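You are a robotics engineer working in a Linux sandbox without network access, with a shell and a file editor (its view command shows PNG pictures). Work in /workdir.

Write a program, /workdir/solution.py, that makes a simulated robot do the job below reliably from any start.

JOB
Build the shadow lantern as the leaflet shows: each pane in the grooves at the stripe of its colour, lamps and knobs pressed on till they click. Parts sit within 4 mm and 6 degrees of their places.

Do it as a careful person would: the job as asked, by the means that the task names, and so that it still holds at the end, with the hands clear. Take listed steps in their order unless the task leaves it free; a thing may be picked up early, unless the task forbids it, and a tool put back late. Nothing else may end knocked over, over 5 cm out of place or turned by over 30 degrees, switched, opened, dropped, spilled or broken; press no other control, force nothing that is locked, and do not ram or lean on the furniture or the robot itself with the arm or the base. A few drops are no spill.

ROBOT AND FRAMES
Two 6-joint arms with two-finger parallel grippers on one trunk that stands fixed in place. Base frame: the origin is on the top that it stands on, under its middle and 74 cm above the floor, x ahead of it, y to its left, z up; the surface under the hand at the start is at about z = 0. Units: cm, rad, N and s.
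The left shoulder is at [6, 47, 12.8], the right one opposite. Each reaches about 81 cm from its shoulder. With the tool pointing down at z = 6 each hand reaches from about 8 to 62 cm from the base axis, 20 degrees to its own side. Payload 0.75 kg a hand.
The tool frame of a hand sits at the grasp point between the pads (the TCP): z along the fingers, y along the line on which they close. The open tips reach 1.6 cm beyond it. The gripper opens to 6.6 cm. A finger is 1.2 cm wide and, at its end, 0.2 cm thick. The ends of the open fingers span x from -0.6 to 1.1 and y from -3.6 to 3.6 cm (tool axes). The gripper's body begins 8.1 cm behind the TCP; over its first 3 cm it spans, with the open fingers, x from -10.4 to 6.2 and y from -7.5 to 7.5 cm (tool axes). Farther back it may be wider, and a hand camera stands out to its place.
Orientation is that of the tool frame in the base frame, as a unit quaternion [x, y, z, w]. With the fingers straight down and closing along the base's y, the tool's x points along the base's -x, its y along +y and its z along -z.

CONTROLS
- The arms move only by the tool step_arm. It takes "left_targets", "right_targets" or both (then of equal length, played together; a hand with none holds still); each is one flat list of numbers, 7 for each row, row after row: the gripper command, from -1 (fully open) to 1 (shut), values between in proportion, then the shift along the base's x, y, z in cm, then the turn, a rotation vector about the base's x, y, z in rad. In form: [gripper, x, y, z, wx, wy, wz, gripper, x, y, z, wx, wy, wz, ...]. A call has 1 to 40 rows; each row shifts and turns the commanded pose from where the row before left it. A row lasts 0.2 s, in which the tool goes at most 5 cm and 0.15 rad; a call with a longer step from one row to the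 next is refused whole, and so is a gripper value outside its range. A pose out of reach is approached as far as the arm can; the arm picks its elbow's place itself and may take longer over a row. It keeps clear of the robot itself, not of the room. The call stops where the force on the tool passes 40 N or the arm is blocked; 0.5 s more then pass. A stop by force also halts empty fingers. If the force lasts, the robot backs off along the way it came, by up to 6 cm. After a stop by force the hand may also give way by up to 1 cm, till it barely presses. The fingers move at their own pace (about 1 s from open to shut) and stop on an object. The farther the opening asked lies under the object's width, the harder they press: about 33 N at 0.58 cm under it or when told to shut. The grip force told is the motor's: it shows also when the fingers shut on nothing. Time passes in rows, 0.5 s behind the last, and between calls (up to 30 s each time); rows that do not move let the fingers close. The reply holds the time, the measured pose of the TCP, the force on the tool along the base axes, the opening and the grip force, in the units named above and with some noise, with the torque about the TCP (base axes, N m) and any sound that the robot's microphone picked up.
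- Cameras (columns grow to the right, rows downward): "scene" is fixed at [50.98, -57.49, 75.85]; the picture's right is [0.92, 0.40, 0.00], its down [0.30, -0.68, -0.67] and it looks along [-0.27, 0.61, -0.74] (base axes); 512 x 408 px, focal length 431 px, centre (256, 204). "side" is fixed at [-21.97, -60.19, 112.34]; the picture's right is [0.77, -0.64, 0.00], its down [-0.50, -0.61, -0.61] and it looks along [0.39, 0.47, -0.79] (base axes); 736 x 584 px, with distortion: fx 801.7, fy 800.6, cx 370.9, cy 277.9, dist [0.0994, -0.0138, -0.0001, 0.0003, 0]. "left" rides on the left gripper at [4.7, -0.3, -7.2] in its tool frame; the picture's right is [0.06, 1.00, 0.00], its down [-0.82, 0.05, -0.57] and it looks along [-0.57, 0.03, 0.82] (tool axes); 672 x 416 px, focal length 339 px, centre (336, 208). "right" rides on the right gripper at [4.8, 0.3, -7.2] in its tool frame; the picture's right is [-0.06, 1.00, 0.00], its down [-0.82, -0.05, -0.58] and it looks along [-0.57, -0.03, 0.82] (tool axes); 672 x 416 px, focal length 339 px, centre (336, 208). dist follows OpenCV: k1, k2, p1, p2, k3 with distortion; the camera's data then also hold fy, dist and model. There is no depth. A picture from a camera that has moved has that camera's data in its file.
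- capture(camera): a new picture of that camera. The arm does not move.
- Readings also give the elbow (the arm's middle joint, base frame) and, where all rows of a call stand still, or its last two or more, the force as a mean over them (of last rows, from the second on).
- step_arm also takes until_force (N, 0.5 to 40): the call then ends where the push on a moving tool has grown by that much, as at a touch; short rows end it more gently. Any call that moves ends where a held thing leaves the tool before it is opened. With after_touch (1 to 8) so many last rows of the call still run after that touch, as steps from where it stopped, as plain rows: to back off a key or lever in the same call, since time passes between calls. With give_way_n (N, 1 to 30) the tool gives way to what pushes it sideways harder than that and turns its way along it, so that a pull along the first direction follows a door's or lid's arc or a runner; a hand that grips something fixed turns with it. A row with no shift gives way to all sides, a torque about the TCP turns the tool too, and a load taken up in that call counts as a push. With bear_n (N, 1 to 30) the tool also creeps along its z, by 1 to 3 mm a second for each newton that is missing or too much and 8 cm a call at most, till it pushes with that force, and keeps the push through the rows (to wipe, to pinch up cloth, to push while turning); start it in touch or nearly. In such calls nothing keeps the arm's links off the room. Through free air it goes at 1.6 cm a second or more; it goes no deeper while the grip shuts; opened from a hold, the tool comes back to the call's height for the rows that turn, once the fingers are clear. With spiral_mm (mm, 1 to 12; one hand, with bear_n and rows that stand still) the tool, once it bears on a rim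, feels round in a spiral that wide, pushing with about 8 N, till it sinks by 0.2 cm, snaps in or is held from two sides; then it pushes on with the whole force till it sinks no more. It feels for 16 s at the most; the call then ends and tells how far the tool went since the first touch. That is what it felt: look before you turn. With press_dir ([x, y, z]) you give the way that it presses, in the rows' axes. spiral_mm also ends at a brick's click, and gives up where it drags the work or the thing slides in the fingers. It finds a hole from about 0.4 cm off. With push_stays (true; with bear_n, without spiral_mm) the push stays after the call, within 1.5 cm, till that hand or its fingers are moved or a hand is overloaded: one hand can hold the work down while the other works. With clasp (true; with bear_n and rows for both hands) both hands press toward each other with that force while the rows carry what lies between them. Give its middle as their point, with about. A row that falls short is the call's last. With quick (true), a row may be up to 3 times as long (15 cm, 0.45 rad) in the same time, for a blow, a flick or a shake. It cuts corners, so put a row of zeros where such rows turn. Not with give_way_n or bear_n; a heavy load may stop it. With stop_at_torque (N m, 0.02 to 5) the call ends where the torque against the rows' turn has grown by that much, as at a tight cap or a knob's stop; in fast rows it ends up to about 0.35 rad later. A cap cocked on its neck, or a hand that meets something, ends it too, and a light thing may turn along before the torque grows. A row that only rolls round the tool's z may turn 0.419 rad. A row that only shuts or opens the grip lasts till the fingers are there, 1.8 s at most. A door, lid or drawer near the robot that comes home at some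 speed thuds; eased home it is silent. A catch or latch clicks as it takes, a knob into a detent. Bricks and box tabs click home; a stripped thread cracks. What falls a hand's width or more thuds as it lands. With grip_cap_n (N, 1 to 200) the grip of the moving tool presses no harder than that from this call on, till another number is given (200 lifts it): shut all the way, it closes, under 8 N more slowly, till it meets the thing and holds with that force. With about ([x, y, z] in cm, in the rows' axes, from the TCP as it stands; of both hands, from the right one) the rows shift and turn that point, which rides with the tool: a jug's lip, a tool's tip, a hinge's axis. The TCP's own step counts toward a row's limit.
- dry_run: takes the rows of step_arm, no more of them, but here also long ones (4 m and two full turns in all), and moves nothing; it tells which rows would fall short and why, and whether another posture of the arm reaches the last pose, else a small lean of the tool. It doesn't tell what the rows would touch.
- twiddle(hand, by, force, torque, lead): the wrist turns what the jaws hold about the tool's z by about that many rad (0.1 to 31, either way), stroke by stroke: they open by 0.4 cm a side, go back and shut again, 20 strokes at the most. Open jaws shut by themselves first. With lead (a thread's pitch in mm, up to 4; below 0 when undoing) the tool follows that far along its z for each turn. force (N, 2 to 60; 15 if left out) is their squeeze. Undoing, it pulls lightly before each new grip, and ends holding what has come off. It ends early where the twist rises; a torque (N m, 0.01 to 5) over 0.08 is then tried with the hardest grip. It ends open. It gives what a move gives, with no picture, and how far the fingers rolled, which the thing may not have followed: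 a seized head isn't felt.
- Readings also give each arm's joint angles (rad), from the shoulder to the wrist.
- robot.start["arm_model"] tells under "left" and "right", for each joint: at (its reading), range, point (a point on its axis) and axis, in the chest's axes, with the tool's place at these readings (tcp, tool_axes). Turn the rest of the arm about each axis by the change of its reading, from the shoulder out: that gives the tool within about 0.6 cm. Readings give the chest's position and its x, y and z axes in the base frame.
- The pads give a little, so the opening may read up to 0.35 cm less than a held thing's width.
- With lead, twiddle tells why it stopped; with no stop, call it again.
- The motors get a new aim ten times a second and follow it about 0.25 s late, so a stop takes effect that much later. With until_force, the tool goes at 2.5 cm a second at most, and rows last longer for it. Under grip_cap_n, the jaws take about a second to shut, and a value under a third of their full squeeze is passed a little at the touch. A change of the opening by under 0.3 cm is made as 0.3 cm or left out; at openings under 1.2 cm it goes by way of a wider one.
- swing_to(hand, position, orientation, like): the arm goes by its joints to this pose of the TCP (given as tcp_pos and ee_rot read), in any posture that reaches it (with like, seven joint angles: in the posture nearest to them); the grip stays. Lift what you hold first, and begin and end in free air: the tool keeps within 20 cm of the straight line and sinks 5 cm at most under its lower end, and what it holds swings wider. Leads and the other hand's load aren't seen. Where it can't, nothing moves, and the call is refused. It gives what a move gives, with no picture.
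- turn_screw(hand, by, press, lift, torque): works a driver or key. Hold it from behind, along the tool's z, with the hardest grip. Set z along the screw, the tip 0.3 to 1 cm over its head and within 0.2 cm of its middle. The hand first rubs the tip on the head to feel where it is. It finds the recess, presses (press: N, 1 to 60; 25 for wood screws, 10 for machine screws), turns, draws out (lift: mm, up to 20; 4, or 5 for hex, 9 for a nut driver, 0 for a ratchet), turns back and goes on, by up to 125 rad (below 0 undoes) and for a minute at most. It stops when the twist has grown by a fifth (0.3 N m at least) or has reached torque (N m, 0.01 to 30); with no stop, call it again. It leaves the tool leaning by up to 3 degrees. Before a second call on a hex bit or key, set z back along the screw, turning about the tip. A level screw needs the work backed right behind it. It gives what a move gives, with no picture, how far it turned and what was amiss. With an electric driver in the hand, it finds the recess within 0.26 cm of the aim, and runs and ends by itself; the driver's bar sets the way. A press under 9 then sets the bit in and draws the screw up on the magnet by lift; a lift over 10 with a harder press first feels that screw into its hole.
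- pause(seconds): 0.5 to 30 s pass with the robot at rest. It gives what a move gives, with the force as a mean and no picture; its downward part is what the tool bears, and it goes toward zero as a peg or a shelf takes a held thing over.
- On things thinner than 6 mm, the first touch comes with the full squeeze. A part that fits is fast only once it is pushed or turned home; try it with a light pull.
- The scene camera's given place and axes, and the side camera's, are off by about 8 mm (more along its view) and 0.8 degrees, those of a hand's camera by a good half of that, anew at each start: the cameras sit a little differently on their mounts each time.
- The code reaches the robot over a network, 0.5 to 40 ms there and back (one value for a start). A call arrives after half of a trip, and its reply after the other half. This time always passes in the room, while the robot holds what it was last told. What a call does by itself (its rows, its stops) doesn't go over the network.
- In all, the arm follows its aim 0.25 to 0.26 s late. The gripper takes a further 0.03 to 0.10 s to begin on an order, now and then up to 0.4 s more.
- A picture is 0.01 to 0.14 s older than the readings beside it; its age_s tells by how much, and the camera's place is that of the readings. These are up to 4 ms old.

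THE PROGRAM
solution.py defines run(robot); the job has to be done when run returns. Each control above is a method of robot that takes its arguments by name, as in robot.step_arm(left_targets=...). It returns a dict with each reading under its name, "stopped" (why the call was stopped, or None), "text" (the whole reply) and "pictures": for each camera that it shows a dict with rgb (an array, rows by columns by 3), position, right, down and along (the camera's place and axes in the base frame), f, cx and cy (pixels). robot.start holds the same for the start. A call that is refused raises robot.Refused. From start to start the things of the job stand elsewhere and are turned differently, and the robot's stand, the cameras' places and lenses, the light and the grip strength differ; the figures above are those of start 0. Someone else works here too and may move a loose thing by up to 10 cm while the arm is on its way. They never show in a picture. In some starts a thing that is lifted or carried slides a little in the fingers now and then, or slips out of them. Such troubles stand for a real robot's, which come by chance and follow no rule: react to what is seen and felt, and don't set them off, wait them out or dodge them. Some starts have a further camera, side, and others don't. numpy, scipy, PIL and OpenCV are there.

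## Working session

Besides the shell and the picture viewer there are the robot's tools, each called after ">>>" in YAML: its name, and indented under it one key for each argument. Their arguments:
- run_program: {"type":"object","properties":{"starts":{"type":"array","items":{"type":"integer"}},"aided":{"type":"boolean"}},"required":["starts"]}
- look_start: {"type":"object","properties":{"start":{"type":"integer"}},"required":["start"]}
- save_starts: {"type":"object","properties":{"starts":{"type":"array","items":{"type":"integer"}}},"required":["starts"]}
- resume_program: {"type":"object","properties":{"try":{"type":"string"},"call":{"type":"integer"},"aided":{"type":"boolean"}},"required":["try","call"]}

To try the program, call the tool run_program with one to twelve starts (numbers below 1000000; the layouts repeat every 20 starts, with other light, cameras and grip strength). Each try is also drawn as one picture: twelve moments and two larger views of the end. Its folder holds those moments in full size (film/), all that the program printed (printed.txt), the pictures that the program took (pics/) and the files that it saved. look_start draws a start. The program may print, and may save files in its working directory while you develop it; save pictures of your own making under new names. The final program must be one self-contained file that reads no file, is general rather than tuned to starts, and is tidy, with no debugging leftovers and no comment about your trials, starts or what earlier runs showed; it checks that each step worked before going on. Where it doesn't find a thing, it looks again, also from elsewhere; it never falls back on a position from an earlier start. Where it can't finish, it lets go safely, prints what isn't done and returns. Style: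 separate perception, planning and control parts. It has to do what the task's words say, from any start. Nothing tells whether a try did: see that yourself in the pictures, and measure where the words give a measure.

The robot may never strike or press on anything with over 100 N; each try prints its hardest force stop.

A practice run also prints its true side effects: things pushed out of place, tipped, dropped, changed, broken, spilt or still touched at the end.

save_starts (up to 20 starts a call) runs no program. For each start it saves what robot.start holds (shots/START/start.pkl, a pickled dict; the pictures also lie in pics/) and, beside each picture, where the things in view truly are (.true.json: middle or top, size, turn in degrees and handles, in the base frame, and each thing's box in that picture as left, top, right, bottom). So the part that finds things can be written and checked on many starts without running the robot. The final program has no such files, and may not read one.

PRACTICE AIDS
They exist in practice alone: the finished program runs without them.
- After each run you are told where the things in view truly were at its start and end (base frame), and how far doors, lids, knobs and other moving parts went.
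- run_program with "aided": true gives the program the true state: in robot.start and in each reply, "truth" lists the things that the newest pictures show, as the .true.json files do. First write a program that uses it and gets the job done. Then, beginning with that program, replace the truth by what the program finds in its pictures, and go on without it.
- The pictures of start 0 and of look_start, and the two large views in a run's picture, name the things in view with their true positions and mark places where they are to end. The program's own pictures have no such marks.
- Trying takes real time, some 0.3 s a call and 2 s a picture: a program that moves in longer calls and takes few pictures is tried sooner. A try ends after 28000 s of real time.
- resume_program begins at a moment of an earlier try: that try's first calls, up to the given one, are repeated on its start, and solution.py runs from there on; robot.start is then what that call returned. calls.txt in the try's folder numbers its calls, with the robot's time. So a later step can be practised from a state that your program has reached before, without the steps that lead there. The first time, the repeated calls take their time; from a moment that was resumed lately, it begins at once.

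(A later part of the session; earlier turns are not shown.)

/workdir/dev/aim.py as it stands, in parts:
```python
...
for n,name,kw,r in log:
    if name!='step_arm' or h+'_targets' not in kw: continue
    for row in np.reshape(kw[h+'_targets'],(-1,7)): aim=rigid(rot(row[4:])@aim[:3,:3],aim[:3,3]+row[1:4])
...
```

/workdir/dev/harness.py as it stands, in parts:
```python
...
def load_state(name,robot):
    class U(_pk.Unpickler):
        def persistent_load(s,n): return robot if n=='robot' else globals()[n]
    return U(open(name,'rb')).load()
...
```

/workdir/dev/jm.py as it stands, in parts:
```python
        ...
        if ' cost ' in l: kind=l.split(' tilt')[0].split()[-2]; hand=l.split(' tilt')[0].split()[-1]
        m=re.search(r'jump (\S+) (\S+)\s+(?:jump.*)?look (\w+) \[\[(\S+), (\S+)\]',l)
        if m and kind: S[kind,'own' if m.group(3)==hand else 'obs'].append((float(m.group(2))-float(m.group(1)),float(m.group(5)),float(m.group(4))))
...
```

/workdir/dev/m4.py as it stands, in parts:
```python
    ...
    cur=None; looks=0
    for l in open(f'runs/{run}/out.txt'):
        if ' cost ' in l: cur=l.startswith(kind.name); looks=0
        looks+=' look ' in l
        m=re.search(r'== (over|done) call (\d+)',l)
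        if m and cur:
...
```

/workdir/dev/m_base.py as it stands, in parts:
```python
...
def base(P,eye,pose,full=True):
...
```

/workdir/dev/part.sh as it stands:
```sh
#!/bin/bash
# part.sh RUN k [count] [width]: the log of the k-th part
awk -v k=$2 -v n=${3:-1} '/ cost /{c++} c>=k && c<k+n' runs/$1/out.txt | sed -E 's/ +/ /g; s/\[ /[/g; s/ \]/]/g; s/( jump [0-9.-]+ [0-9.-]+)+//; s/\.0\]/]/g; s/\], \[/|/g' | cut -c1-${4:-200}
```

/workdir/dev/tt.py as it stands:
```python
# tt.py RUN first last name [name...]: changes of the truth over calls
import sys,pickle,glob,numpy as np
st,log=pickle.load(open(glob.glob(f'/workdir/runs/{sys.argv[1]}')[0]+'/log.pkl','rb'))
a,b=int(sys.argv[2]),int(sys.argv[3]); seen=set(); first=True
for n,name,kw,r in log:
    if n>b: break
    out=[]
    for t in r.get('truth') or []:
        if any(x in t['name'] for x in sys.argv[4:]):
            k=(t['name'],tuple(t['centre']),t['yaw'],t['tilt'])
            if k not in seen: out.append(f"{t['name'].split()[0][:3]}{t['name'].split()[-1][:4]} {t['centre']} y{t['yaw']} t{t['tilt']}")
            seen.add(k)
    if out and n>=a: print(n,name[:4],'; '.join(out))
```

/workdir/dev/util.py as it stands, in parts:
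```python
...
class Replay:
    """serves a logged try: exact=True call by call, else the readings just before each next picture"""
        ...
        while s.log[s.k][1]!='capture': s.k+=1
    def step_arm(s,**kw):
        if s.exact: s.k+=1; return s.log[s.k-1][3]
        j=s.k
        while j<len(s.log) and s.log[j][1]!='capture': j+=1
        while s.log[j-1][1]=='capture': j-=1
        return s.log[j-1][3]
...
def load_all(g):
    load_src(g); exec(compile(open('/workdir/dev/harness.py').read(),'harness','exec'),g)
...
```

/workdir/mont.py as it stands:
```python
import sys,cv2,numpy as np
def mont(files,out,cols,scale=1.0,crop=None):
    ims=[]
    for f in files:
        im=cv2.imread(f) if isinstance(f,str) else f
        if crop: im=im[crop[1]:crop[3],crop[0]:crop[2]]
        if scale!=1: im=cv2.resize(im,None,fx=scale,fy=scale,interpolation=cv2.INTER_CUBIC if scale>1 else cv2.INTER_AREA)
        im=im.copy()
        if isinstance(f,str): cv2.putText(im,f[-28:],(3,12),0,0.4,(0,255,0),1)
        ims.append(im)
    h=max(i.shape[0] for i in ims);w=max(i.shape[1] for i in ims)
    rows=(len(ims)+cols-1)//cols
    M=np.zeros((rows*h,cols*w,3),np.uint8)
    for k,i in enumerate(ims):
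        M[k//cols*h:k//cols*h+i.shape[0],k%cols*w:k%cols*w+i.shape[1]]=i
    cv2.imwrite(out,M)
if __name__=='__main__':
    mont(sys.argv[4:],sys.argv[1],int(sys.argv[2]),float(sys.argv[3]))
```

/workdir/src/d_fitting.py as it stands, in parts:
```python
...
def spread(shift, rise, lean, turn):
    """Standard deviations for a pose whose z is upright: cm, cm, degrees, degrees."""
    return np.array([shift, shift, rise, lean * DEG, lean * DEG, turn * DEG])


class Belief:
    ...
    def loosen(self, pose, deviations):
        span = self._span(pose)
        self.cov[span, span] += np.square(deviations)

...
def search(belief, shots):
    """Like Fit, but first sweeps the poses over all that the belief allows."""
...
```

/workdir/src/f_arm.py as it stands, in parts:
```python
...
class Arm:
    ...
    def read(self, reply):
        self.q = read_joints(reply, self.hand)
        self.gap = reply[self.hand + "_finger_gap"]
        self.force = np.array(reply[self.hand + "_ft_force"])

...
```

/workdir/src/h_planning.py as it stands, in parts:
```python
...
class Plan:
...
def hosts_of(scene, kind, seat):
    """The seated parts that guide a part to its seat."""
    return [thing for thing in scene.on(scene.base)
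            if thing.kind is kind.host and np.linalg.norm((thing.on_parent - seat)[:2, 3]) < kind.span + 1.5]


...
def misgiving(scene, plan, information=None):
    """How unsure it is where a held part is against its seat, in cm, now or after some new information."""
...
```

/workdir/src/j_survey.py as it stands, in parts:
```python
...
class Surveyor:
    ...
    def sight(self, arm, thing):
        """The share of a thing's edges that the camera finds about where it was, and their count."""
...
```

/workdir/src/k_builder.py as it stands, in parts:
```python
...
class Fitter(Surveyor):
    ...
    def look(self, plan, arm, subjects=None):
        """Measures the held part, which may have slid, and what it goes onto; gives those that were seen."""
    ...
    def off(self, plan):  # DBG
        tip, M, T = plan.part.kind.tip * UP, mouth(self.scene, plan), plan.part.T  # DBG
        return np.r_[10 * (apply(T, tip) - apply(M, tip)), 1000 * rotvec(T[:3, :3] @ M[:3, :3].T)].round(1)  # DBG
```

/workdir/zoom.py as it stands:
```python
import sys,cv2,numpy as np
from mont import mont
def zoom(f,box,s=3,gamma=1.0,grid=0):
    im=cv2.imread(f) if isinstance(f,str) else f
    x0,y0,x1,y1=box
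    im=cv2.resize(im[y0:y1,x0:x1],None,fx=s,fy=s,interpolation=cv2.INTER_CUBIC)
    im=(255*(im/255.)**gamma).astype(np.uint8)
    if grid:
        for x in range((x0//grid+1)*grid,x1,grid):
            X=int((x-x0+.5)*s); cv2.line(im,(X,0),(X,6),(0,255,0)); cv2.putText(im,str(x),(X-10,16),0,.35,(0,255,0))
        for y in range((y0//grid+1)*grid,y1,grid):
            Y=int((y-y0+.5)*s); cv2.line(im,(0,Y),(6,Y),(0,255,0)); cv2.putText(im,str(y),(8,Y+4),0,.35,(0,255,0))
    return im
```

View /workdir/v/a.png

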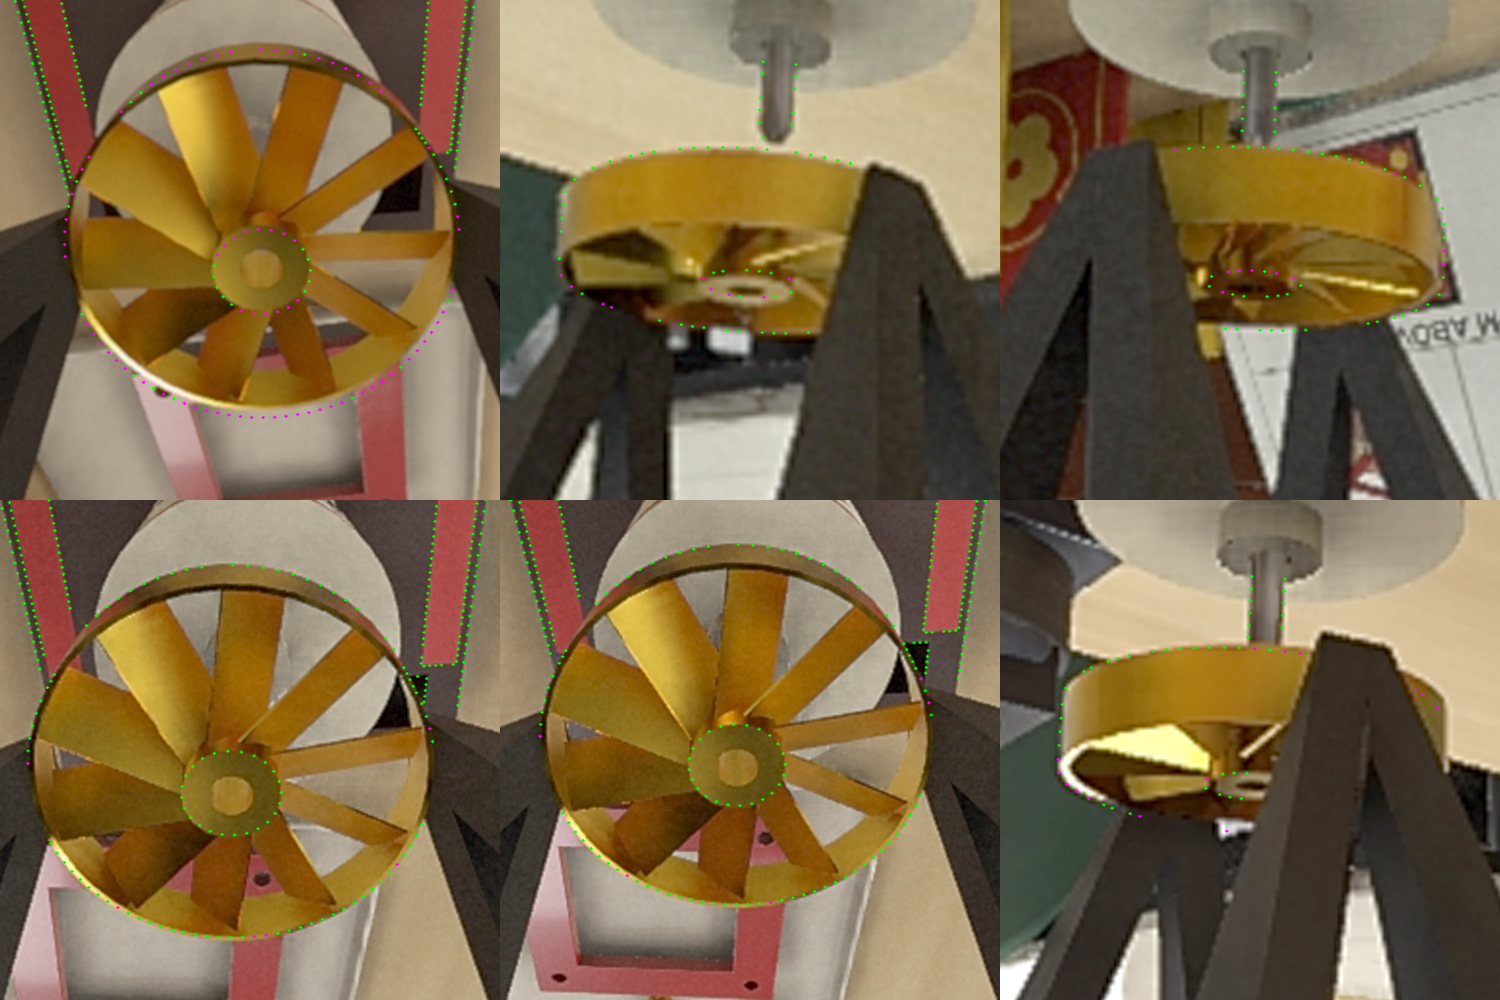

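```bash
cd /workdir; bash dev/part.sh 030_start402 11 1 150 | grep -v "spot left" | head -60; python3 dev/tt.py 030_start402 385 412 base pane post | cut -c1-260 | head -24
```

```text
red pane right tilt 15 cost 0.9 [-0. -4.91 2.5]
 spot right red pane [[1.0, 48|0.98, 103|0.95, 187|1.0, 93]] [25.405 -23.145 6.048]
 grasp error [-0.076 0.115 0.014 0. -0. -0.002] gap 0.2 error [-0.029 0.111 -0.008 0.003 0.003 -0.003]
 look right [[0.96, 63|1.0, 19|0.93, 65|0.0, 0]] doubt 0.446 grip [-0.067 -0.005 -0.037 0.001 0.016 0.004] off [4.4 4.7 34.7 -12.8 -2.8 -9.8]
 look right [[0.95, 63|0.98, 41|0.9, 30|0.0, 0]] doubt 0.442 grip [-0.051 -0.006 -0.034 0.001 0.013 0.004] off [-1.5 -1.8 25.9 -3.7 3.2 7.7]
 look left [[1.0, 280|0.0, 0|0.99, 85|0.85, 71]] doubt 0.044 grip [-0.067 -0.01 -0.029 0.003 0.002 0.002] off [-2.5 0.3 27.4 5.9 0.7 8.7]
 look left [[0.99, 271|1.0, 31|0.89, 79|1.0, 179]] doubt 0.037 grip [-0.032 -0.014 -0.015 0.004 0.003 0.004] off [-1.8 -0.1 28.3 7.8 -0.6 7.9]
 look left [[0.99, 271|0.0, 0|0.92, 72|0.85, 73]] doubt 0.030 grip [-0.036 -0.013 -0.03 0.005 0.002 0.003] off [-1.5 0.2 29.1 9.8 -1.5 7.2]
 == over call 410 clock 846.0 true [([30.0, -4.4, 21.6|16.2, 27], -95.0, 1)] mine [30.173 -4.362 21.639] base [([25.2, -3.9, 1.9], -95.0)] [25.409 -3.
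 hover [-0.1 1.8 3.5] hover [1.3 -2.4 1.9] hover [-1.7 -0.1 -1.9]
 peck 0 [0. 0.] hover [1.3 -0.3 1.3] hover [-0.5 -0.2 -0.8]
 sink 0.22 [-0.1 0.3 1.5 2. -0. 6.7] F -1.0
 peck 1 [-0. 0.] hover [0.6 0.6 -1.8] hover [1.4 0.2 -0.1] hover [-0.2 -0.7 1.9]
 sink 0.22 [0.4 -0.4 -2.2 -1.8 -0.7 5.] F -0.7
 sink 0.52 [0.6 -1.4 -4.9 -3.7 0.7 -4.9] F -0.7
 sink 0.79 [-0.7 0.7 -8.2 2.5 3.3 1.] F -0.4
 look right [[0.94, 64|1.0, 47|0.65, 45|0.0, 0]] doubt 0.040 grip [-0.042 -0.013 -0.031 0.004 0.002 0.003] off [0.4 -0.6 -8.2 4.2 1.9 1.8]
 sink 1.30 [-1.8 -1.1 -16.7 -5.1 8.3 -1.1] F -1.0
 sink 2.66 [0. -2.6 -26.6 -1.1 -3.7 -0.1] F -3.2
 sink 4.16 [-2.2 -1.7 -43.6 -3.1 2.4 6.3] F -0.5
 sink 5.86 [-1.5 -1.3 -58.6 -1.2 2.8 -1.3] F 0.3
 sink 7.36 [-1.7 -2. -76.2 -2.3 -0.8 4.3] F -1.1
 sink 9.12 [-1.7 -1.8 -90.1 1.7 -4.6 4.7] F 2.8
 sink 10.51 [1.6 -1. -96. 13.5 -10.1 1.1] F 12.2
 look right [[0.4, 27|0.98, 60|0.88, 17|0.33, 89]] doubt 0.402 grip [-0.042 -0.013 -0.033 0.005 0.002 0.003] off [0.6 -2.2 -96.3 16.8 -10.8 6.6]
 look left [[0.98, 59|0.0, 0|0.3, 71|0.49, 35]] doubt 0.107 grip [-0.048 -0.011 0.058 0.003 0.018 0.004] off [0.4 -3.4 -97.5 1.5 -7.6 5.8]
 sink 11.15 [0.9 -0.5 -98.4 17.4 -8.8 -2.1] F 15.3
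 look right [[0.71, 60|0.13, 44|0.53, 38|0.0, 0]] doubt 0.319 grip [-0.055 -0.012 0.05 0.004 0.043 0.002] off [-1.6 -4.5 9. -29.7 3.7 -0.9]
 look left [[0.95, 261|0.0, 0|0.38, 74|0.78, 67]] doubt 0.125 grip [-0.1 -0.009 0.052 0.003 0.051 0.002] off [-0.8 -3.6 9. -37.7 5.6 12.2]
 peck 2 [0.1 -0.6] hover [1.4 -0.1 1.4] hover [-0.8 0.7 2.1] hover [0.8 -0.6 -0.6]
 sink 0.22 [0.9 -1. 0. 7.1 -7.7 4.3] F -0.2
 sink 0.37 [-0.1 0.6 0.1 11.6 -2.4 0.9] F 1.3
 peck 3 [0.5 0.7] hover [-0.5 -0.3 -0.4]
 sink 0.22 [2.1 3.7 -0.1 12.2 -8.2 -2.8] F 4.8
 look right [[0.66, 60|0.18, 29|0.75, 66|0.0, 0]] doubt 0.287 grip [-0.122 -0.011 0.034 0.001 0.051 0.002] off [1.6 -1. 8.1 -1.9 2. -3.9]
 look left [[0.95, 267|0.0, 0|0.37, 70|0.74, 69]] doubt 0.123 grip [-0.095 -0.005 -0.001 0. 0.052 0.002] off [1.3 -1.3 8.3 -2.6 3.1 -8.6]
 peck 4 [-1. -0.2] hover [1. -0.6 -0.3] hover [-0. 0.9 3.] hover [0.6 -0.3 -0.9]
 sink 0.22 [-0.2 -0.7 0.2 6.4 -2.1 -3.2] F 0.6
 sink 0.37 [1.1 2.3 -0.4 15.6 -7.5 -4.3] F 6.3
 peck 5 [1. -0.6] hover [1.6 -1. -1.4] hover [-0.5 -0. -0.1]
 sink 0.22 [1.2 0.1 -0.1 6.1 -3.4 5.9] F 1.1
 sink 0.37 [2.5 2.3 -0.7 13.9 -6.9 0.4] F 8.1
 look right [[0.67, 61|0.21, 26|0.78, 67|0.0, 0]] doubt 0.291 grip [-0.096 -0.007 -0.009 0.001 0.053 0.002] off [1.6 -0.8 9.6 1.8 0.5 1.]
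 look left [[0.99, 262|0.0, 0|0.37, 71|0.81, 75]] doubt 0.124 grip [-0.121 -0.005 0.002 0.001 0.038 0.001] off [1.6 1.2 9.8 17.5 -1.3 -3.2]
 peck 6 [-0.3 1.3] hover [-0.3 -0.3 1.4]
 sink 0.22 [0.2 3.4 0.3 9.8 -6.6 3.9] F 3.8
 peck 7 [-0.7 -1.3] hover [0.1 0.1 0.6]
 sink 0.22 [0.5 0.5 0.3 8. -7.4 1.1] F 4.0
 look right [[0.67, 62|0.17, 34|0.39, 64|0.0, 0]] doubt 0.305 grip [-0.113 -0.007 -0.001 0.002 0.036 0.001] off [0.5 -2. 9.7 4.6 -2.6 0.9]
 look left [[0.98, 263|0.0, 0|0.39, 70|0.76, 68]] doubt 0.147 grip [-0.126 -0.007 0.029 0.002 0.036 0.001] off [0.3 -1.4 9.4 4.2 -2.4 -1.7]
 peck 8 [1.5 0.5] hover [-1.3 1. -0.6] hover [0.3 1.6 0.4] hover [1.3 0.4 1.3] hover [-0.9 -0.1 -1.3]
 sink 0.22 [1.7 2. 0.2 5.7 -2.3 -1.3] F 1.6
 sink 0.37 [1.9 3.4 0.2 11.2 -4. 0.2] F 4.2
 peck 9 [-1.6 0.6] hover [-0.7 0.7 0.]
 sink 0.22 [-1.3 2.2 -0. 6.1 0.6 -1.8] F 2.5
 sink 0.37 [0.2 3.4 -0.1 12.4 -6.3 -1.6] F 5.3
 look right [[0.67, 61|0.17, 34|0.47, 65|0.0, 0]] doubt 0.310 grip [-0.131 -0.009 0.016 0.001 0.036 0.001] off [0.5 -0.7 9.4 3.8 0.7 -3.1]
 look left [[0.96, 264|0.0, 0|0.38, 70|0.78, 68]] doubt 0.165 grip [-0.125 -0.006 0.014 0.001 0.034 0.001] off [0.2 -0.5 9.4 5.8 1. -3.6]
 peck 10 [0.8 -1.6] hover [-0.2 0.4 -0.7]
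 sink 0.22 [0.6 -0.6 0.1 7.4 -4.3 4.6] F 2.1
385 step lanpost [30.5, 0.5, 8.1] y-95.0 t1; yelpane [25.6, 0.8, 7.8] y175.0 t1
387 step yelpane [25.6, 1.0, 7.8] y175.0 t0
388 step lanpost [20.7, 1.2, 8.1] y175.0 t1; yelpane [25.5, 0.8, 7.8] y175.0 t1
389 step yelpane [25.5, 1.0, 7.8] y175.0 t0
398 step redpane [25.2, -23.1, 6.1] y-90.0 t1; redpane [35.2, -23.1, 6.1] y-90.0 t1; yelpane [40.1, -23.1, 6.1] y-90.0 t0
399 step redpane [25.4, -22.9, 9.9] y-90.0 t1; redpane [35.2, -23.0, 6.1] y-90.0 t0; yelpane [40.2, -23.0, 6.1] y-90.0 t0
401 step redpane [30.5, -3.7, 22.1] y-96.0 t0
403 step redpane [29.9, -4.4, 21.3] y-95.0 t0
405 step redpane [29.9, -4.4, 21.4] y-95.0 t0
407 step redpane [30.0, -4.4, 21.6] y-95.0 t0
409 step redpane [30.0, -4.4, 21.6] y-95.0 t1
411 step redpane [30.1, -4.2, 21.5] y-95.0 t1
412 step redpane [30.2, -4.6, 21.4] y-95.0 t0
```

```bash
cd /workdir; python3 dev/tt.py 030_start402 413 440 base pane post | cut -c1-260 | head -24; echo; bash dev/part.sh 030_start413 12 1 150 | grep -v "spot left" | head -26;  bash dev/part.sh 030_start403 15 1 150 | grep -v "spot left" | head -46
```

```text
413 step redpane [30.0, -4.4, 21.0] y-95.0 t0
414 step redpane [30.2, -4.4, 19.2] y-95.0 t0
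415 step redpane [30.1, -4.4, 19.0] y-95.0 t0
416 step redpane [30.1, -4.3, 18.8] y-95.0 t0
417 step redpane [30.2, -4.3, 18.9] y-95.0 t0
418 step redpane [30.3, -4.3, 19.1] y-95.0 t0
419 step redpane [30.1, -4.4, 19.2] y-95.0 t0
420 step redpane [30.2, -4.4, 18.5] y-95.0 t0
421 step lanpost [30.6, 0.5, 8.1] y-95.0 t0; redpane [30.2, -4.4, 18.2] y-95.0 t0
422 step redpane [30.1, -4.3, 17.9] y-95.0 t0
424 step lanpost [29.6, -9.3, 8.1] y175.0 t1; redpane [30.0, -4.5, 17.0] y-95.0 t1
425 step lanpost [29.7, -9.4, 8.1] y175.0 t1; lanpost [30.5, 0.5, 8.1] y-95.0 t0; redpane [30.1, -4.6, 16.0] y-95.0 t0
426 step lanpost [30.4, 0.6, 8.1] y-95.0 t1; redpane [29.9, -4.5, 14.4] y-95.0 t0
427 step lanpost [30.6, 0.7, 8.1] y-95.0 t2; redpane [30.0, -4.5, 12.9] y-95.0 t0; yelpane [25.6, 1.1, 7.8] y176.0 t1
428 step lanpost [29.6, -9.5, 8.1] y175.0 t2; lanpost [30.6, 0.7, 8.1] y-95.0 t1; redpane [30.0, -4.5, 11.1] y-95.0 t0
429 step lanpost [29.5, -9.5, 8.1] y175.0 t3; lanpost [20.8, 1.6, 8.1] y175.0 t1; lanpost [30.6, 0.8, 8.1] y-95.0 t3; redpane [30.0, -4.5, 9.7] y-95.0 t0; yelpane [25.6, 1.2, 7.8] y176.0 t2
430 step lanpost [29.7, -9.6, 8.1] y175.0 t3; lanpost [20.8, 1.7, 8.1] y175.0 t2; lanpost [30.6, 0.9, 8.1] y-95.0 t4; redpane [30.1, -4.6, 9.1] y-95.0 t1; yelpane [25.6, 1.3, 7.7] y176.0 t3
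431 step lanpost [29.7, -9.6, 8.1] y175.0 t4; lanpost [30.6, 0.9, 8.1] y-95.0 t3; redpane [30.0, -4.6, 9.1] y-95.0 t0; yelpane [25.6, 1.3, 7.8] y176.0 t3
433 capt lanpost [29.6, -9.6, 8.1] y175.0 t4
434 step lanpost [30.6, 1.0, 8.1] y-95.0 t4; redpane [30.1, -4.6, 9.0] y-95.0 t1
435 step lanbase [25.7, -4.9, 1.9] y-96.0 t0; lanpost [30.1, -10.2, 8.1] y175.0 t0; lanpost [21.3, 0.5, 8.1] y174.0 t0; lanpost [31.0, -0.5, 8.1] y-96.0 t0; lanpost [20.3, -9.2, 8.1] y-96.0 t0; redpane [29.9, -4.6, 19.6] y-95.0 t2; yelpane [26.1, 0.0, 7.8] y17
438 step lanpost [31.1, -0.5, 8.1] y-96.0 t1; redpane [30.2, -4.7, 19.2] y-96.0 t0
439 step redpane [30.0, -4.5, 19.3] y-96.0 t0
440 step redpane [30.2, -4.7, 19.1] y-96.0 t0

red pane right tilt 10 cost 0.7 [0. 4.91 2.5]
 spot right red pane [[1.0, 58|0.97, 75|1.0, 120]] [35.383 -23.164 5.938]
 grasp error [0.141 0.065 0.081 -0.001 0.003 0.] gap 0.2 error [0.116 0.065 0.066 -0.001 0.001 -0.002]
 look right [[0.91, 39|1.0, 46|0.0, 0|0.98, 49]] doubt 0.373 grip [0.017 0.003 -0.021 0.006 0.022 -0.003] off [1.4 3.2 37.1 -15.4 -9.9 2.5]
 look right [[0.93, 39|1.0, 46|0.0, 0|0.98, 53]] doubt 0.367 grip [0.02 0.003 -0.02 0.006 0.022 -0.003] off [0.8 2.5 29.5 3.3 0.7 1.1]
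 look left [[1.0, 278|0.0, 0|0.97, 76|0.8, 60]] doubt 0.049 grip [-0.056 -0.012 0.179 0.005 0.029 -0.004] off [1.2 0.6 27.4 -5.3 -0.5 0.6]
 look left [[0.96, 197|0.38, 13|0.83, 165|0.97, 108]] doubt 0.036 grip [-0.038 -0.015 0.174 0.004 0.03 -0.001] off [0.9 0.2 27.3 -6.5 1.1 -1.]
 == over call 417 clock 860.6 true [([16.2, -6.3, 21.5|16.1, 26.9], -81.0, 1)] mine [16.585 -6.266 21.439] base [([21.0, -5.6, 1.9], -80.0)] [21.31 -5
 hover [0.5 -1.1 -0.2]
 peck 0 [0. 0.] hover [0.3 -1.9 -1.3] hover [0. -0.4 -1.5]
 sink 0.22 [-0.2 -0.7 -1. -1.2 1.9 -1.2] F -0.3
 sink 0.40 [-0.4 -1.5 -3.7 -2.1 2.4 -2.] F -0.7
 sink 0.67 [-0.5 -0.8 -6.8 0.2 1.4 5.4] F 0.5
 look right [[0.95, 35|1.0, 60|0.0, 0|0.96, 23]] doubt 0.045 grip [-0.034 -0.015 0.174 0.004 0.03 -0.001] off [-1.1 1.2 -7.2 0.8 2.2 5.7]
 sink 1.09 [1. -1.1 -9. -0.9 -1.9 -1.6] F 0.1
 sink 1.44 [0.1 -1.6 -14. -0.3 -1.2 3.2] F 0.2
 sink 2.24 [-0.1 -1.7 -22.1 -0.1 -0.3 3.3] F -1.1
 sink 3.54 [0. -1.9 -35. 0.6 -1. -0.2] F -0.1
 sink 5.00 [-0.2 -2.7 -49.9 -1.7 -0.7 2.1] F 0.4
 sink 6.49 [-0.3 -2.6 -63.8 1.1 -1.1 2.] F 0.2
 sink 7.88 [-1. -3.3 -77.5 0.2 0.7 4.] F -0.1
 sink 9.25 [-0.8 -3.1 -90.1 2.2 -0.9 6.5] F 2.1
 sink 10.51 [0.7 -2.7 -96.3 10.1 -4.5 2.7] F 11.9
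 look right [[0.77, 9|1.0, 76|0.37, 50|1.0, 4]] doubt 0.365 grip [-0.038 -0.017 0.159 0.004 0.039 -0.002] off [-0.4 -1.9 -96.5 1.6 -4.3 2.9]
 look left [[0.95, 69|0.0, 5|0.35, 55|0.32, 107]] doubt 0.143 grip [0.106 -0.012 0.123 0.001 0.035 -0.002] off [-0.4 -2.9 -96.4 5.7 -1.6 3.6]
 sink 11.14 [2.4 -0.7 -98. 24.6 -11.5 0.3] F 20.1
yellow pane right tilt 15 cost 1.1 [-4.91 0. 2.5]
 spot right yellow pane [[1.0, 58|0.98, 115|1.0, 84]] [34.528 -19.234 6.027]
 grasp error [0.022 0.099 0.019 -0.001 -0.002 0.002] gap 0.2 error [-0.019 0.11 -0.002 -0.001 -0.004 0.]
 look right [[0.82, 109|1.0, 11|0.97, 29|0.0, 0]] doubt 0.273 grip [0.089 -0.014 0.003 0.005 0.014 0.] off [1.6 6.1 39.6 3.3 -1.7 -5.4]
 look right [[0.79, 110|1.0, 27|0.92, 35|0.0, 0]] doubt 0.214 grip [0.091 -0.014 -0.027 0.005 0.017 -0.] off [2.6 0.7 19. -13. 9.6 0.3]
 look left [[0.93, 279|0.78, 40|0.8, 119|0.99, 190]] doubt 0.045 grip [0.022 -0.017 0.044 0.005 0.012 -0.] off [1.7 0.5 19.4 -12.2 5.3 4.4]
 look left [[1.0, 243|0.0, 0|0.94, 86|1.0, 59]] doubt 0.040 grip [0.051 -0.016 0.033 0.004 0.01 -0.] off [1.4 0.3 20.5 -7.4 5.8 2.3]
 look left [[0.94, 273|0.61, 23|0.81, 90|0.99, 161]] doubt 0.044 grip [-0.042 -0.007 0.007 0.004 0.01 0.] off [1.1 0.9 22.2 -5.8 5.2 2.2]
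 == over call 490 clock 994.6 true [([31.4, -0.7, 20.9|15.6, 26.3], -90.0, 1)] mine [31.405 -0.078 20.898] base [([36.1, -0.8, 1.9], 0.0)] [36.151 -0.
 hover [0.5 -0.2 2.2]
 peck 0 [0. 0.] hover [-0.6 -1.2 -1.2] hover [0.2 0.8 -0.]
 sink 0.22 [1.2 -0.2 -2.2 0.3 -2.7 0.2] F -0.9
 sink 0.52 [0.3 -0.7 -6.1 -2.7 -0.7 0.1] F -0.3
 look right [[0.89, 113|1.0, 39|0.85, 27|0.0, 0]] doubt 0.049 grip [-0.022 -0.019 0.013 0.004 0.01 -0.002] off [1.2 0.7 -6.1 1.4 2.8 -0.8]
 sink 0.97 [-0.1 -0.9 -9.9 -1.9 -1.4 -0.3] F -1.3
 sink 1.58 [-0.9 -1.3 -19.2 -6.2 2.4 3.7] F -0.3
 sink 3.07 [-0.7 -1.2 -30.6 -2.7 -1. 8.5] F -1.2
 sink 4.56 [-1.1 -2.1 -48.1 -6.3 1.2 4.3] F -1.1
 sink 6.31 [-3.1 -2.8 -67.9 -6.8 5.6 9.6] F -0.2
 sink 8.29 [-2.7 -2.1 -85. -1.8 -1.5 5.8] F -0.4
 sink 10.00 [-1.6 -2.5 -95. 6.5 -0.7 8.] F 8.0
 look right [[0.6, 72|1.0, 21|0.76, 29|0.4, 50]] doubt 0.156 grip [-0.003 -0.019 0.035 0.005 0.01 0.001] off [-1.6 -1.1 -95.9 14.4 0.1 3.6]
 look left [[0.81, 81|0.0, 0|0.21, 90|0.34, 71]] doubt 0.093 grip [0.132 -0.016 -0.047 0.004 0.006 0.001] off [-1.6 -2.1 -95.4 18.3 0.4 3.2]
 sink 11.04 [1.8 -2.2 -96.3 18.9 -13. -3.2] F 12.4
 peck 1 [-0. 0.] hover [-1.7 0.8 -0.2] hover [1.3 -0.9 -0.] hover [0.6 0.1 -0.2]
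 sink 0.22 [-0.6 -0.8 -7.2 -3.4 6. -0.8] F 0.0
 look right [[0.79, 110|0.04, 39|0.77, 26|0.0, 0]] doubt 0.109 grip [0.134 -0.015 -0.049 0.004 0.006 -0.] off [0.1 0.9 -7.3 0.8 9.8 -2.2]
 sink 1.16 [0.2 -1.1 -11.9 -4.2 -1.2 2.4] F 0.1
 sink 1.90 [0.3 -1.1 -20. -3.8 -2. 2.1] F -0.2
 sink 3.20 [0.1 -0.5 -30.2 -0. -4.4 1.4] F -0.6
 sink 4.52 [-1.8 -2. -49.4 -5.9 3.9 2.3] F -1.3
 sink 6.44 [-1.6 -2.3 -65.6 -5.8 2.4 3.8] F -0.4
 sink 8.06 [-1.2 -3.5 -81.7 -4.8 1.5 0.2] F -0.1
 sink 9.67 [-1. -4. -95.7 -3.2 0.8 -3.2] F -1.8
 sink 11.07 [-1.2 -5.4 -108.4 -2.2 0. -1.3] F 4.6
 confirm [0.17 128.] [0. 0. 0. 0. 0. 0.]
 spot right yellow pane [[0.49, 148|0.38, 41]] [31.249 -0.185 7.78]
 spot right yellow pane [[0.47, 155|0.27, 64]] [31.249 -0.185 7.78]
 spot right yellow pane [[0.6, 174|0.17, 80]] [31.416 -0.486 7.776]
 spot right yellow pane [[0.48, 164|0.26, 57]] [31.416 -0.486 7.776]
Setback: the yellow pane is not seen at its seat.
!! the yellow pane is not seen at its seat call 542
 spot right base [[0.65, 166|0.13, 33|0.74, 46|0.16, 83|0.17, 6|0.21, 168|0.23, 89|0.0, 0|0.0, 0|0.34, 67|0.31, 43|0.13, 133|0.27, 208]] [36.296 -0.61
 spot right yellow pane [[0.51, 186|0.29, 19]] [31.452 -0.514 7.828]
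 spot right yellow pane [[0.46, 152|0.18, 130]] [31.452 -0.514 7.828]
 spot right yellow pane [[0.58, 174|0.21, 84]] [31.367 -0.49 7.833]
```

```bash
cd /workdir; export OMP_NUM_THREADS=1 OPENBLAS_NUM_THREADS=1; cat > dev/dr.py <<'EOF'
# lateral tracking error (radial, tangential; mm) by depth during pane descents
import sys,glob,re,numpy as np
R=[]
for a in sys.argv[1:]:
  for d in sorted(glob.glob(f'runs/{a}*')):
    kind=''
    for l in open(d+'/out.txt'):
        if ' cost ' in l: kind=l; 
        if 'pane' not in kind: continue
        m=re.search(r'== over.*mine \[\s*(\S+)\s+(\S+)',l)
        if m: v=np.array([float(m.group(1))-6,float(m.group(2))-(47 if 'left' in kind else -47)]); v/=np.linalg.norm(v)
        m=re.search(r'sink (\S+) \[(.*?)\]',l)
        if m:
            o=np.array(m.group(2).split(),float); R.append((-o[2]/10,o[:2]@v,o[0]*-v[1]+o[1]*v[0],float(m.group(1))+o[2]/10))
R=np.array(R)
for lo,hi in ((.15,.45),(.45,1),(1,2),(2,3.5),(3.5,5),(5,6.5),(6.5,8),(8,9.2),(10,12)):
    s=R[(R[:,0]>=lo)&(R[:,0]<hi)]; print(lo,hi,len(s),'mean',s[:,1:].mean(0).round(2),'sd',s[:,1:].std(0).round(2),'max',np.abs(s[:,1:3]).max(0).round(1))
EOF
python3 dev/dr.py 027 029; python3 dev/dr.py 030_start40 030_start410 030_start413 030_start414 030_start416 030_start417 030_start418
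cat > dev/ev.py <<'EOF'
# ev.py TAG "python patch" kinds runs... : replays the looks of each part from the state before it; error against the truth
from util import *; load_all(globals())
import io,contextlib,time
tag,patch,kinds=sys.argv[1:4]; exec(patch,globals()); out=[]
class Still:
    def __getattr__(s,n): return lambda *a,**k: None
for run in sys.argv[4:]:
    r=Replay(run); text=open(f'runs/{run}/out.txt').read(); marks=[(m.group(1),int(m.group(2)),m.start()) for m in re.finditer(r'== (over|done) call (\d+)',text)]
    for (w0,c0,p0),(w1,c1,p1) in zip(marks,marks[1:]):
        if (w0,w1)!=('done','over') or '!!' in text[p0:p1] or text[p0:p1].count(' spot ')!=2: continue
        j1,pl1=load_state(f'runs/{run}/s{c1}.pkl',r)
        if kinds!='all' and pl1.part.kind.name.split()[-1] not in kinds.split(','): continue
        job,_=load_state(f'runs/{run}/s{c0}.pkl',r); sc=job.scene; arm=sc.arms[pl1.arm.hand]; part=sc.things[j1.scene.things.index(pl1.part)]
        plan=Plan(arm,part,pl1.turn,pl1.pinch,pl1.seat,0); n=0; buf=io.StringIO(); kind=part.kind
        with contextlib.redirect_stdout(buf):
          for i in range(c0,c1):
            _,name,kw,rep=r.log[i]
            if name=='step_arm':
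                for a in sc.arms.values(): a.read(rep)
                t=kw.get(arm.hand+'_targets',[])
                if len(t)==7 and t[0]==1: job.grasped(plan)
                continue
            r.k=i; cam=sc.arms[kw['camera']]
            if n==0: job.sight(arm,part)
            elif n==1: job.sight(cam,sc.base)
            else:
                if n==2: sc.belief.loosen(part.pose,.5*kind.grip_doubt); sc.belief.loosen(sc.base.pose,spread(.05,0,0,.3))
                job.look(plan,[cam])
            n+=1
        T=r.log[c1-1][3]['truth']; near=lambda nm,p:min((t for t in T if nm in t['name']),key=lambda t:np.linalg.norm(np.array(t['centre'])-p),default=None)
        tp=near(kind.name.split()[-1],part.middle); hosts=hosts_of(sc,kind,plan.seat) or [sc.base]; th=[near(h.kind.name,h.middle) for h in hosts]
        if tp is None or any(t is None or np.linalg.norm(t['centre']-h.middle)>2 for t,h in zip(th,hosts)) or np.linalg.norm(tp['centre']-part.middle)>2: continue
        e=10*((part.middle-np.mean([h.middle for h in hosts],0))-(tp['centre']-np.mean([t['centre'] for t in th],0)))
        g=[float(b)-float(a) for a,b in re.findall(r'jump (\S+) (\S+)',buf.getvalue())]; sco=sum(float(a) for a,b in re.findall(r'jump (\S+) (\S+)',buf.getvalue()))
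        out.append((run,c1,kind.name.split()[-1],e,misgiving(sc,plan),g,sco,job.off(plan),buf.getvalue()))
pickle.dump(out,open(f'/tmp/ev_{tag}.pkl','wb'))
EOF
cat > dev/evs.py <<'EOF'
import sys,pickle,glob,numpy as np
for tag in sys.argv[1:]:
    o=sum((pickle.load(open(f,'rb')) for f in glob.glob(f'/tmp/ev_{tag}_*.pkl')),[]); s=f'{tag:8s}'
    for k in ('lamp','spindle','drum','wheel','post','pane','frame','knob',None):
        v=[x for x in o if k in (None,x[2])]
        if v: e=np.array([np.hypot(*x[3][:2]) for x in v]); s+=f' {(k or "all")[:4]}({len(v)}) {np.sqrt((e**2).mean()):.2f}/{e.max():.1f} j{sum(g>7 for x in v for g in x[5])}'
    print(s,'score %.0f'%sum(x[6] for x in o))
EOF
```

```text
0.15 0.45 58 mean [ 0.05 -0.01 -0.02] sd [0.92 0.81 0.1 ] max [2.1 2.1]
0.45 1 79 mean [-0.11 -0.07 -0.01] sd [1.01 0.9  0.14] max [3.6 2.3]
1 2 76 mean [-0.26 -0.02 -0.04] sd [1.21 0.9  0.24] max [3.9 2.3]
2 3.5 55 mean [-0.91 -0.1  -0.05] sd [1.32 0.83 0.18] max [3.9 2.6]
3.5 5 44 mean [-1.36 -0.28 -0.04] sd [1.35 1.13 0.25] max [3.4 4.5]
5 6.5 44 mean [-1.72 -0.09 -0.05] sd [1.31 1.02 0.27] max [4.2 5.3]
6.5 8 44 mean [-2.18 -0.06 -0.03] sd [1.4  0.8  0.26] max [5.2 1.9]
8 9.2 33 mean [-2.45  0.24  0.03] sd [1.03 0.67 0.2 ] max [5.2 1.7]
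10 12 83 mean [-1.65  0.46  0.25] sd [1.33 0.61 0.16] max [4.6 2.6]
0.15 0.45 71 mean [0.43 0.04 0.07] sd [1.3  0.87 0.15] max [4.3 3.1]
0.45 1 62 mean [-0.32 -0.05 -0.03] sd [0.67 0.64 0.15] max [1.8 2. ]
1 2 52 mean [-0.66  0.19 -0.1 ] sd [0.77 0.76 0.17] max [2.1 2.4]
2 3.5 46 mean [-1.23  0.05 -0.1 ] sd [0.62 0.74 0.14] max [2.6 2. ]
3.5 5 40 mean [-1.69  0.1  -0.11] sd [0.74 0.74 0.19] max [3.  2.5]
5 6.5 36 mean [-2.1   0.15 -0.04] sd [0.8  0.8  0.14] max [3.7 2.4]
6.5 8 43 mean [-2.42  0.53 -0.  ] sd [0.82 0.83 0.22] max [4.3 2.3]
8 9.2 38 mean [-2.38  0.49  0.09] sd [0.78 0.8  0.16] max [3.6 2.6]
10 12 59 mean [-2.12  0.46  0.25] sd [0.99 0.78 0.14] max [5.3 3.8]
```

```bash
cd /workdir; ls; wc -l src/*.py; ls dev; ls runs | tail -30
```

```text
dev
mont.py
old
pics
runs
shots
solution.py
src
src_old1
src_old2
start0
summ.py
v
zoom.py
   150 src/a_geometry.py
   135 src/b_shapes.py
   135 src/c_parts.py
   360 src/d_fitting.py
   119 src/e_kit.py
   135 src/f_arm.py
   215 src/g_scene.py
   243 src/h_planning.py
   109 src/i_drive.py
   144 src/j_survey.py
   221 src/k_builder.py
   153 src/l_job.py
  2119 total
E.pkl
a1.py
a2.py
a4.py
a5.py
a6.py
aim.py
build.py
c1.pkl
c1.py
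c2.py
c3.py
c4.py
c5.py
c6.py
calls.py
dr.py
e1.py
e2.py
e3.py
e4.py
ent.py
ev.py
evs.py
f1.py
hand.py
harness.py
j1.py
j2.py
jm.py
k1.py
k2.py
k3.py
k4.py
k5.py
k6.py
k7.py
kin.py
lastpics.py
m1.pkl
m1.py
m2.py
m3.py
m4.py
m_base.py
m_finger.py
meas.py
p1.py
p2.py
p3.py
part.sh
r1.py
r2.py
sh.py
sum.py
t1.py
t2.py
t3.py
t4.py
t5.py
t6.py
t7.py
tailrun.sh
tt.py
util.py
v1.py
v2.py
v3.py
v4.py
x_exp.py
x_hand.py
x_id.py
x_id2.py
x_show.py
x_survey.py
xlib.py
024_start2
024_start3
025_start1
025_start2
025_start3
025_start4
026_start100
026_start105
026_start208
026_start211
027_start300
027_start303
027_start306
027_start309
027_start312
027_start315
029_start300
029_start303
029_start315
029_start321
030_start402
030_start403
030_start407
030_start410
030_start413
030_start414
030_start416
030_start417
030_start418
030_start419
```

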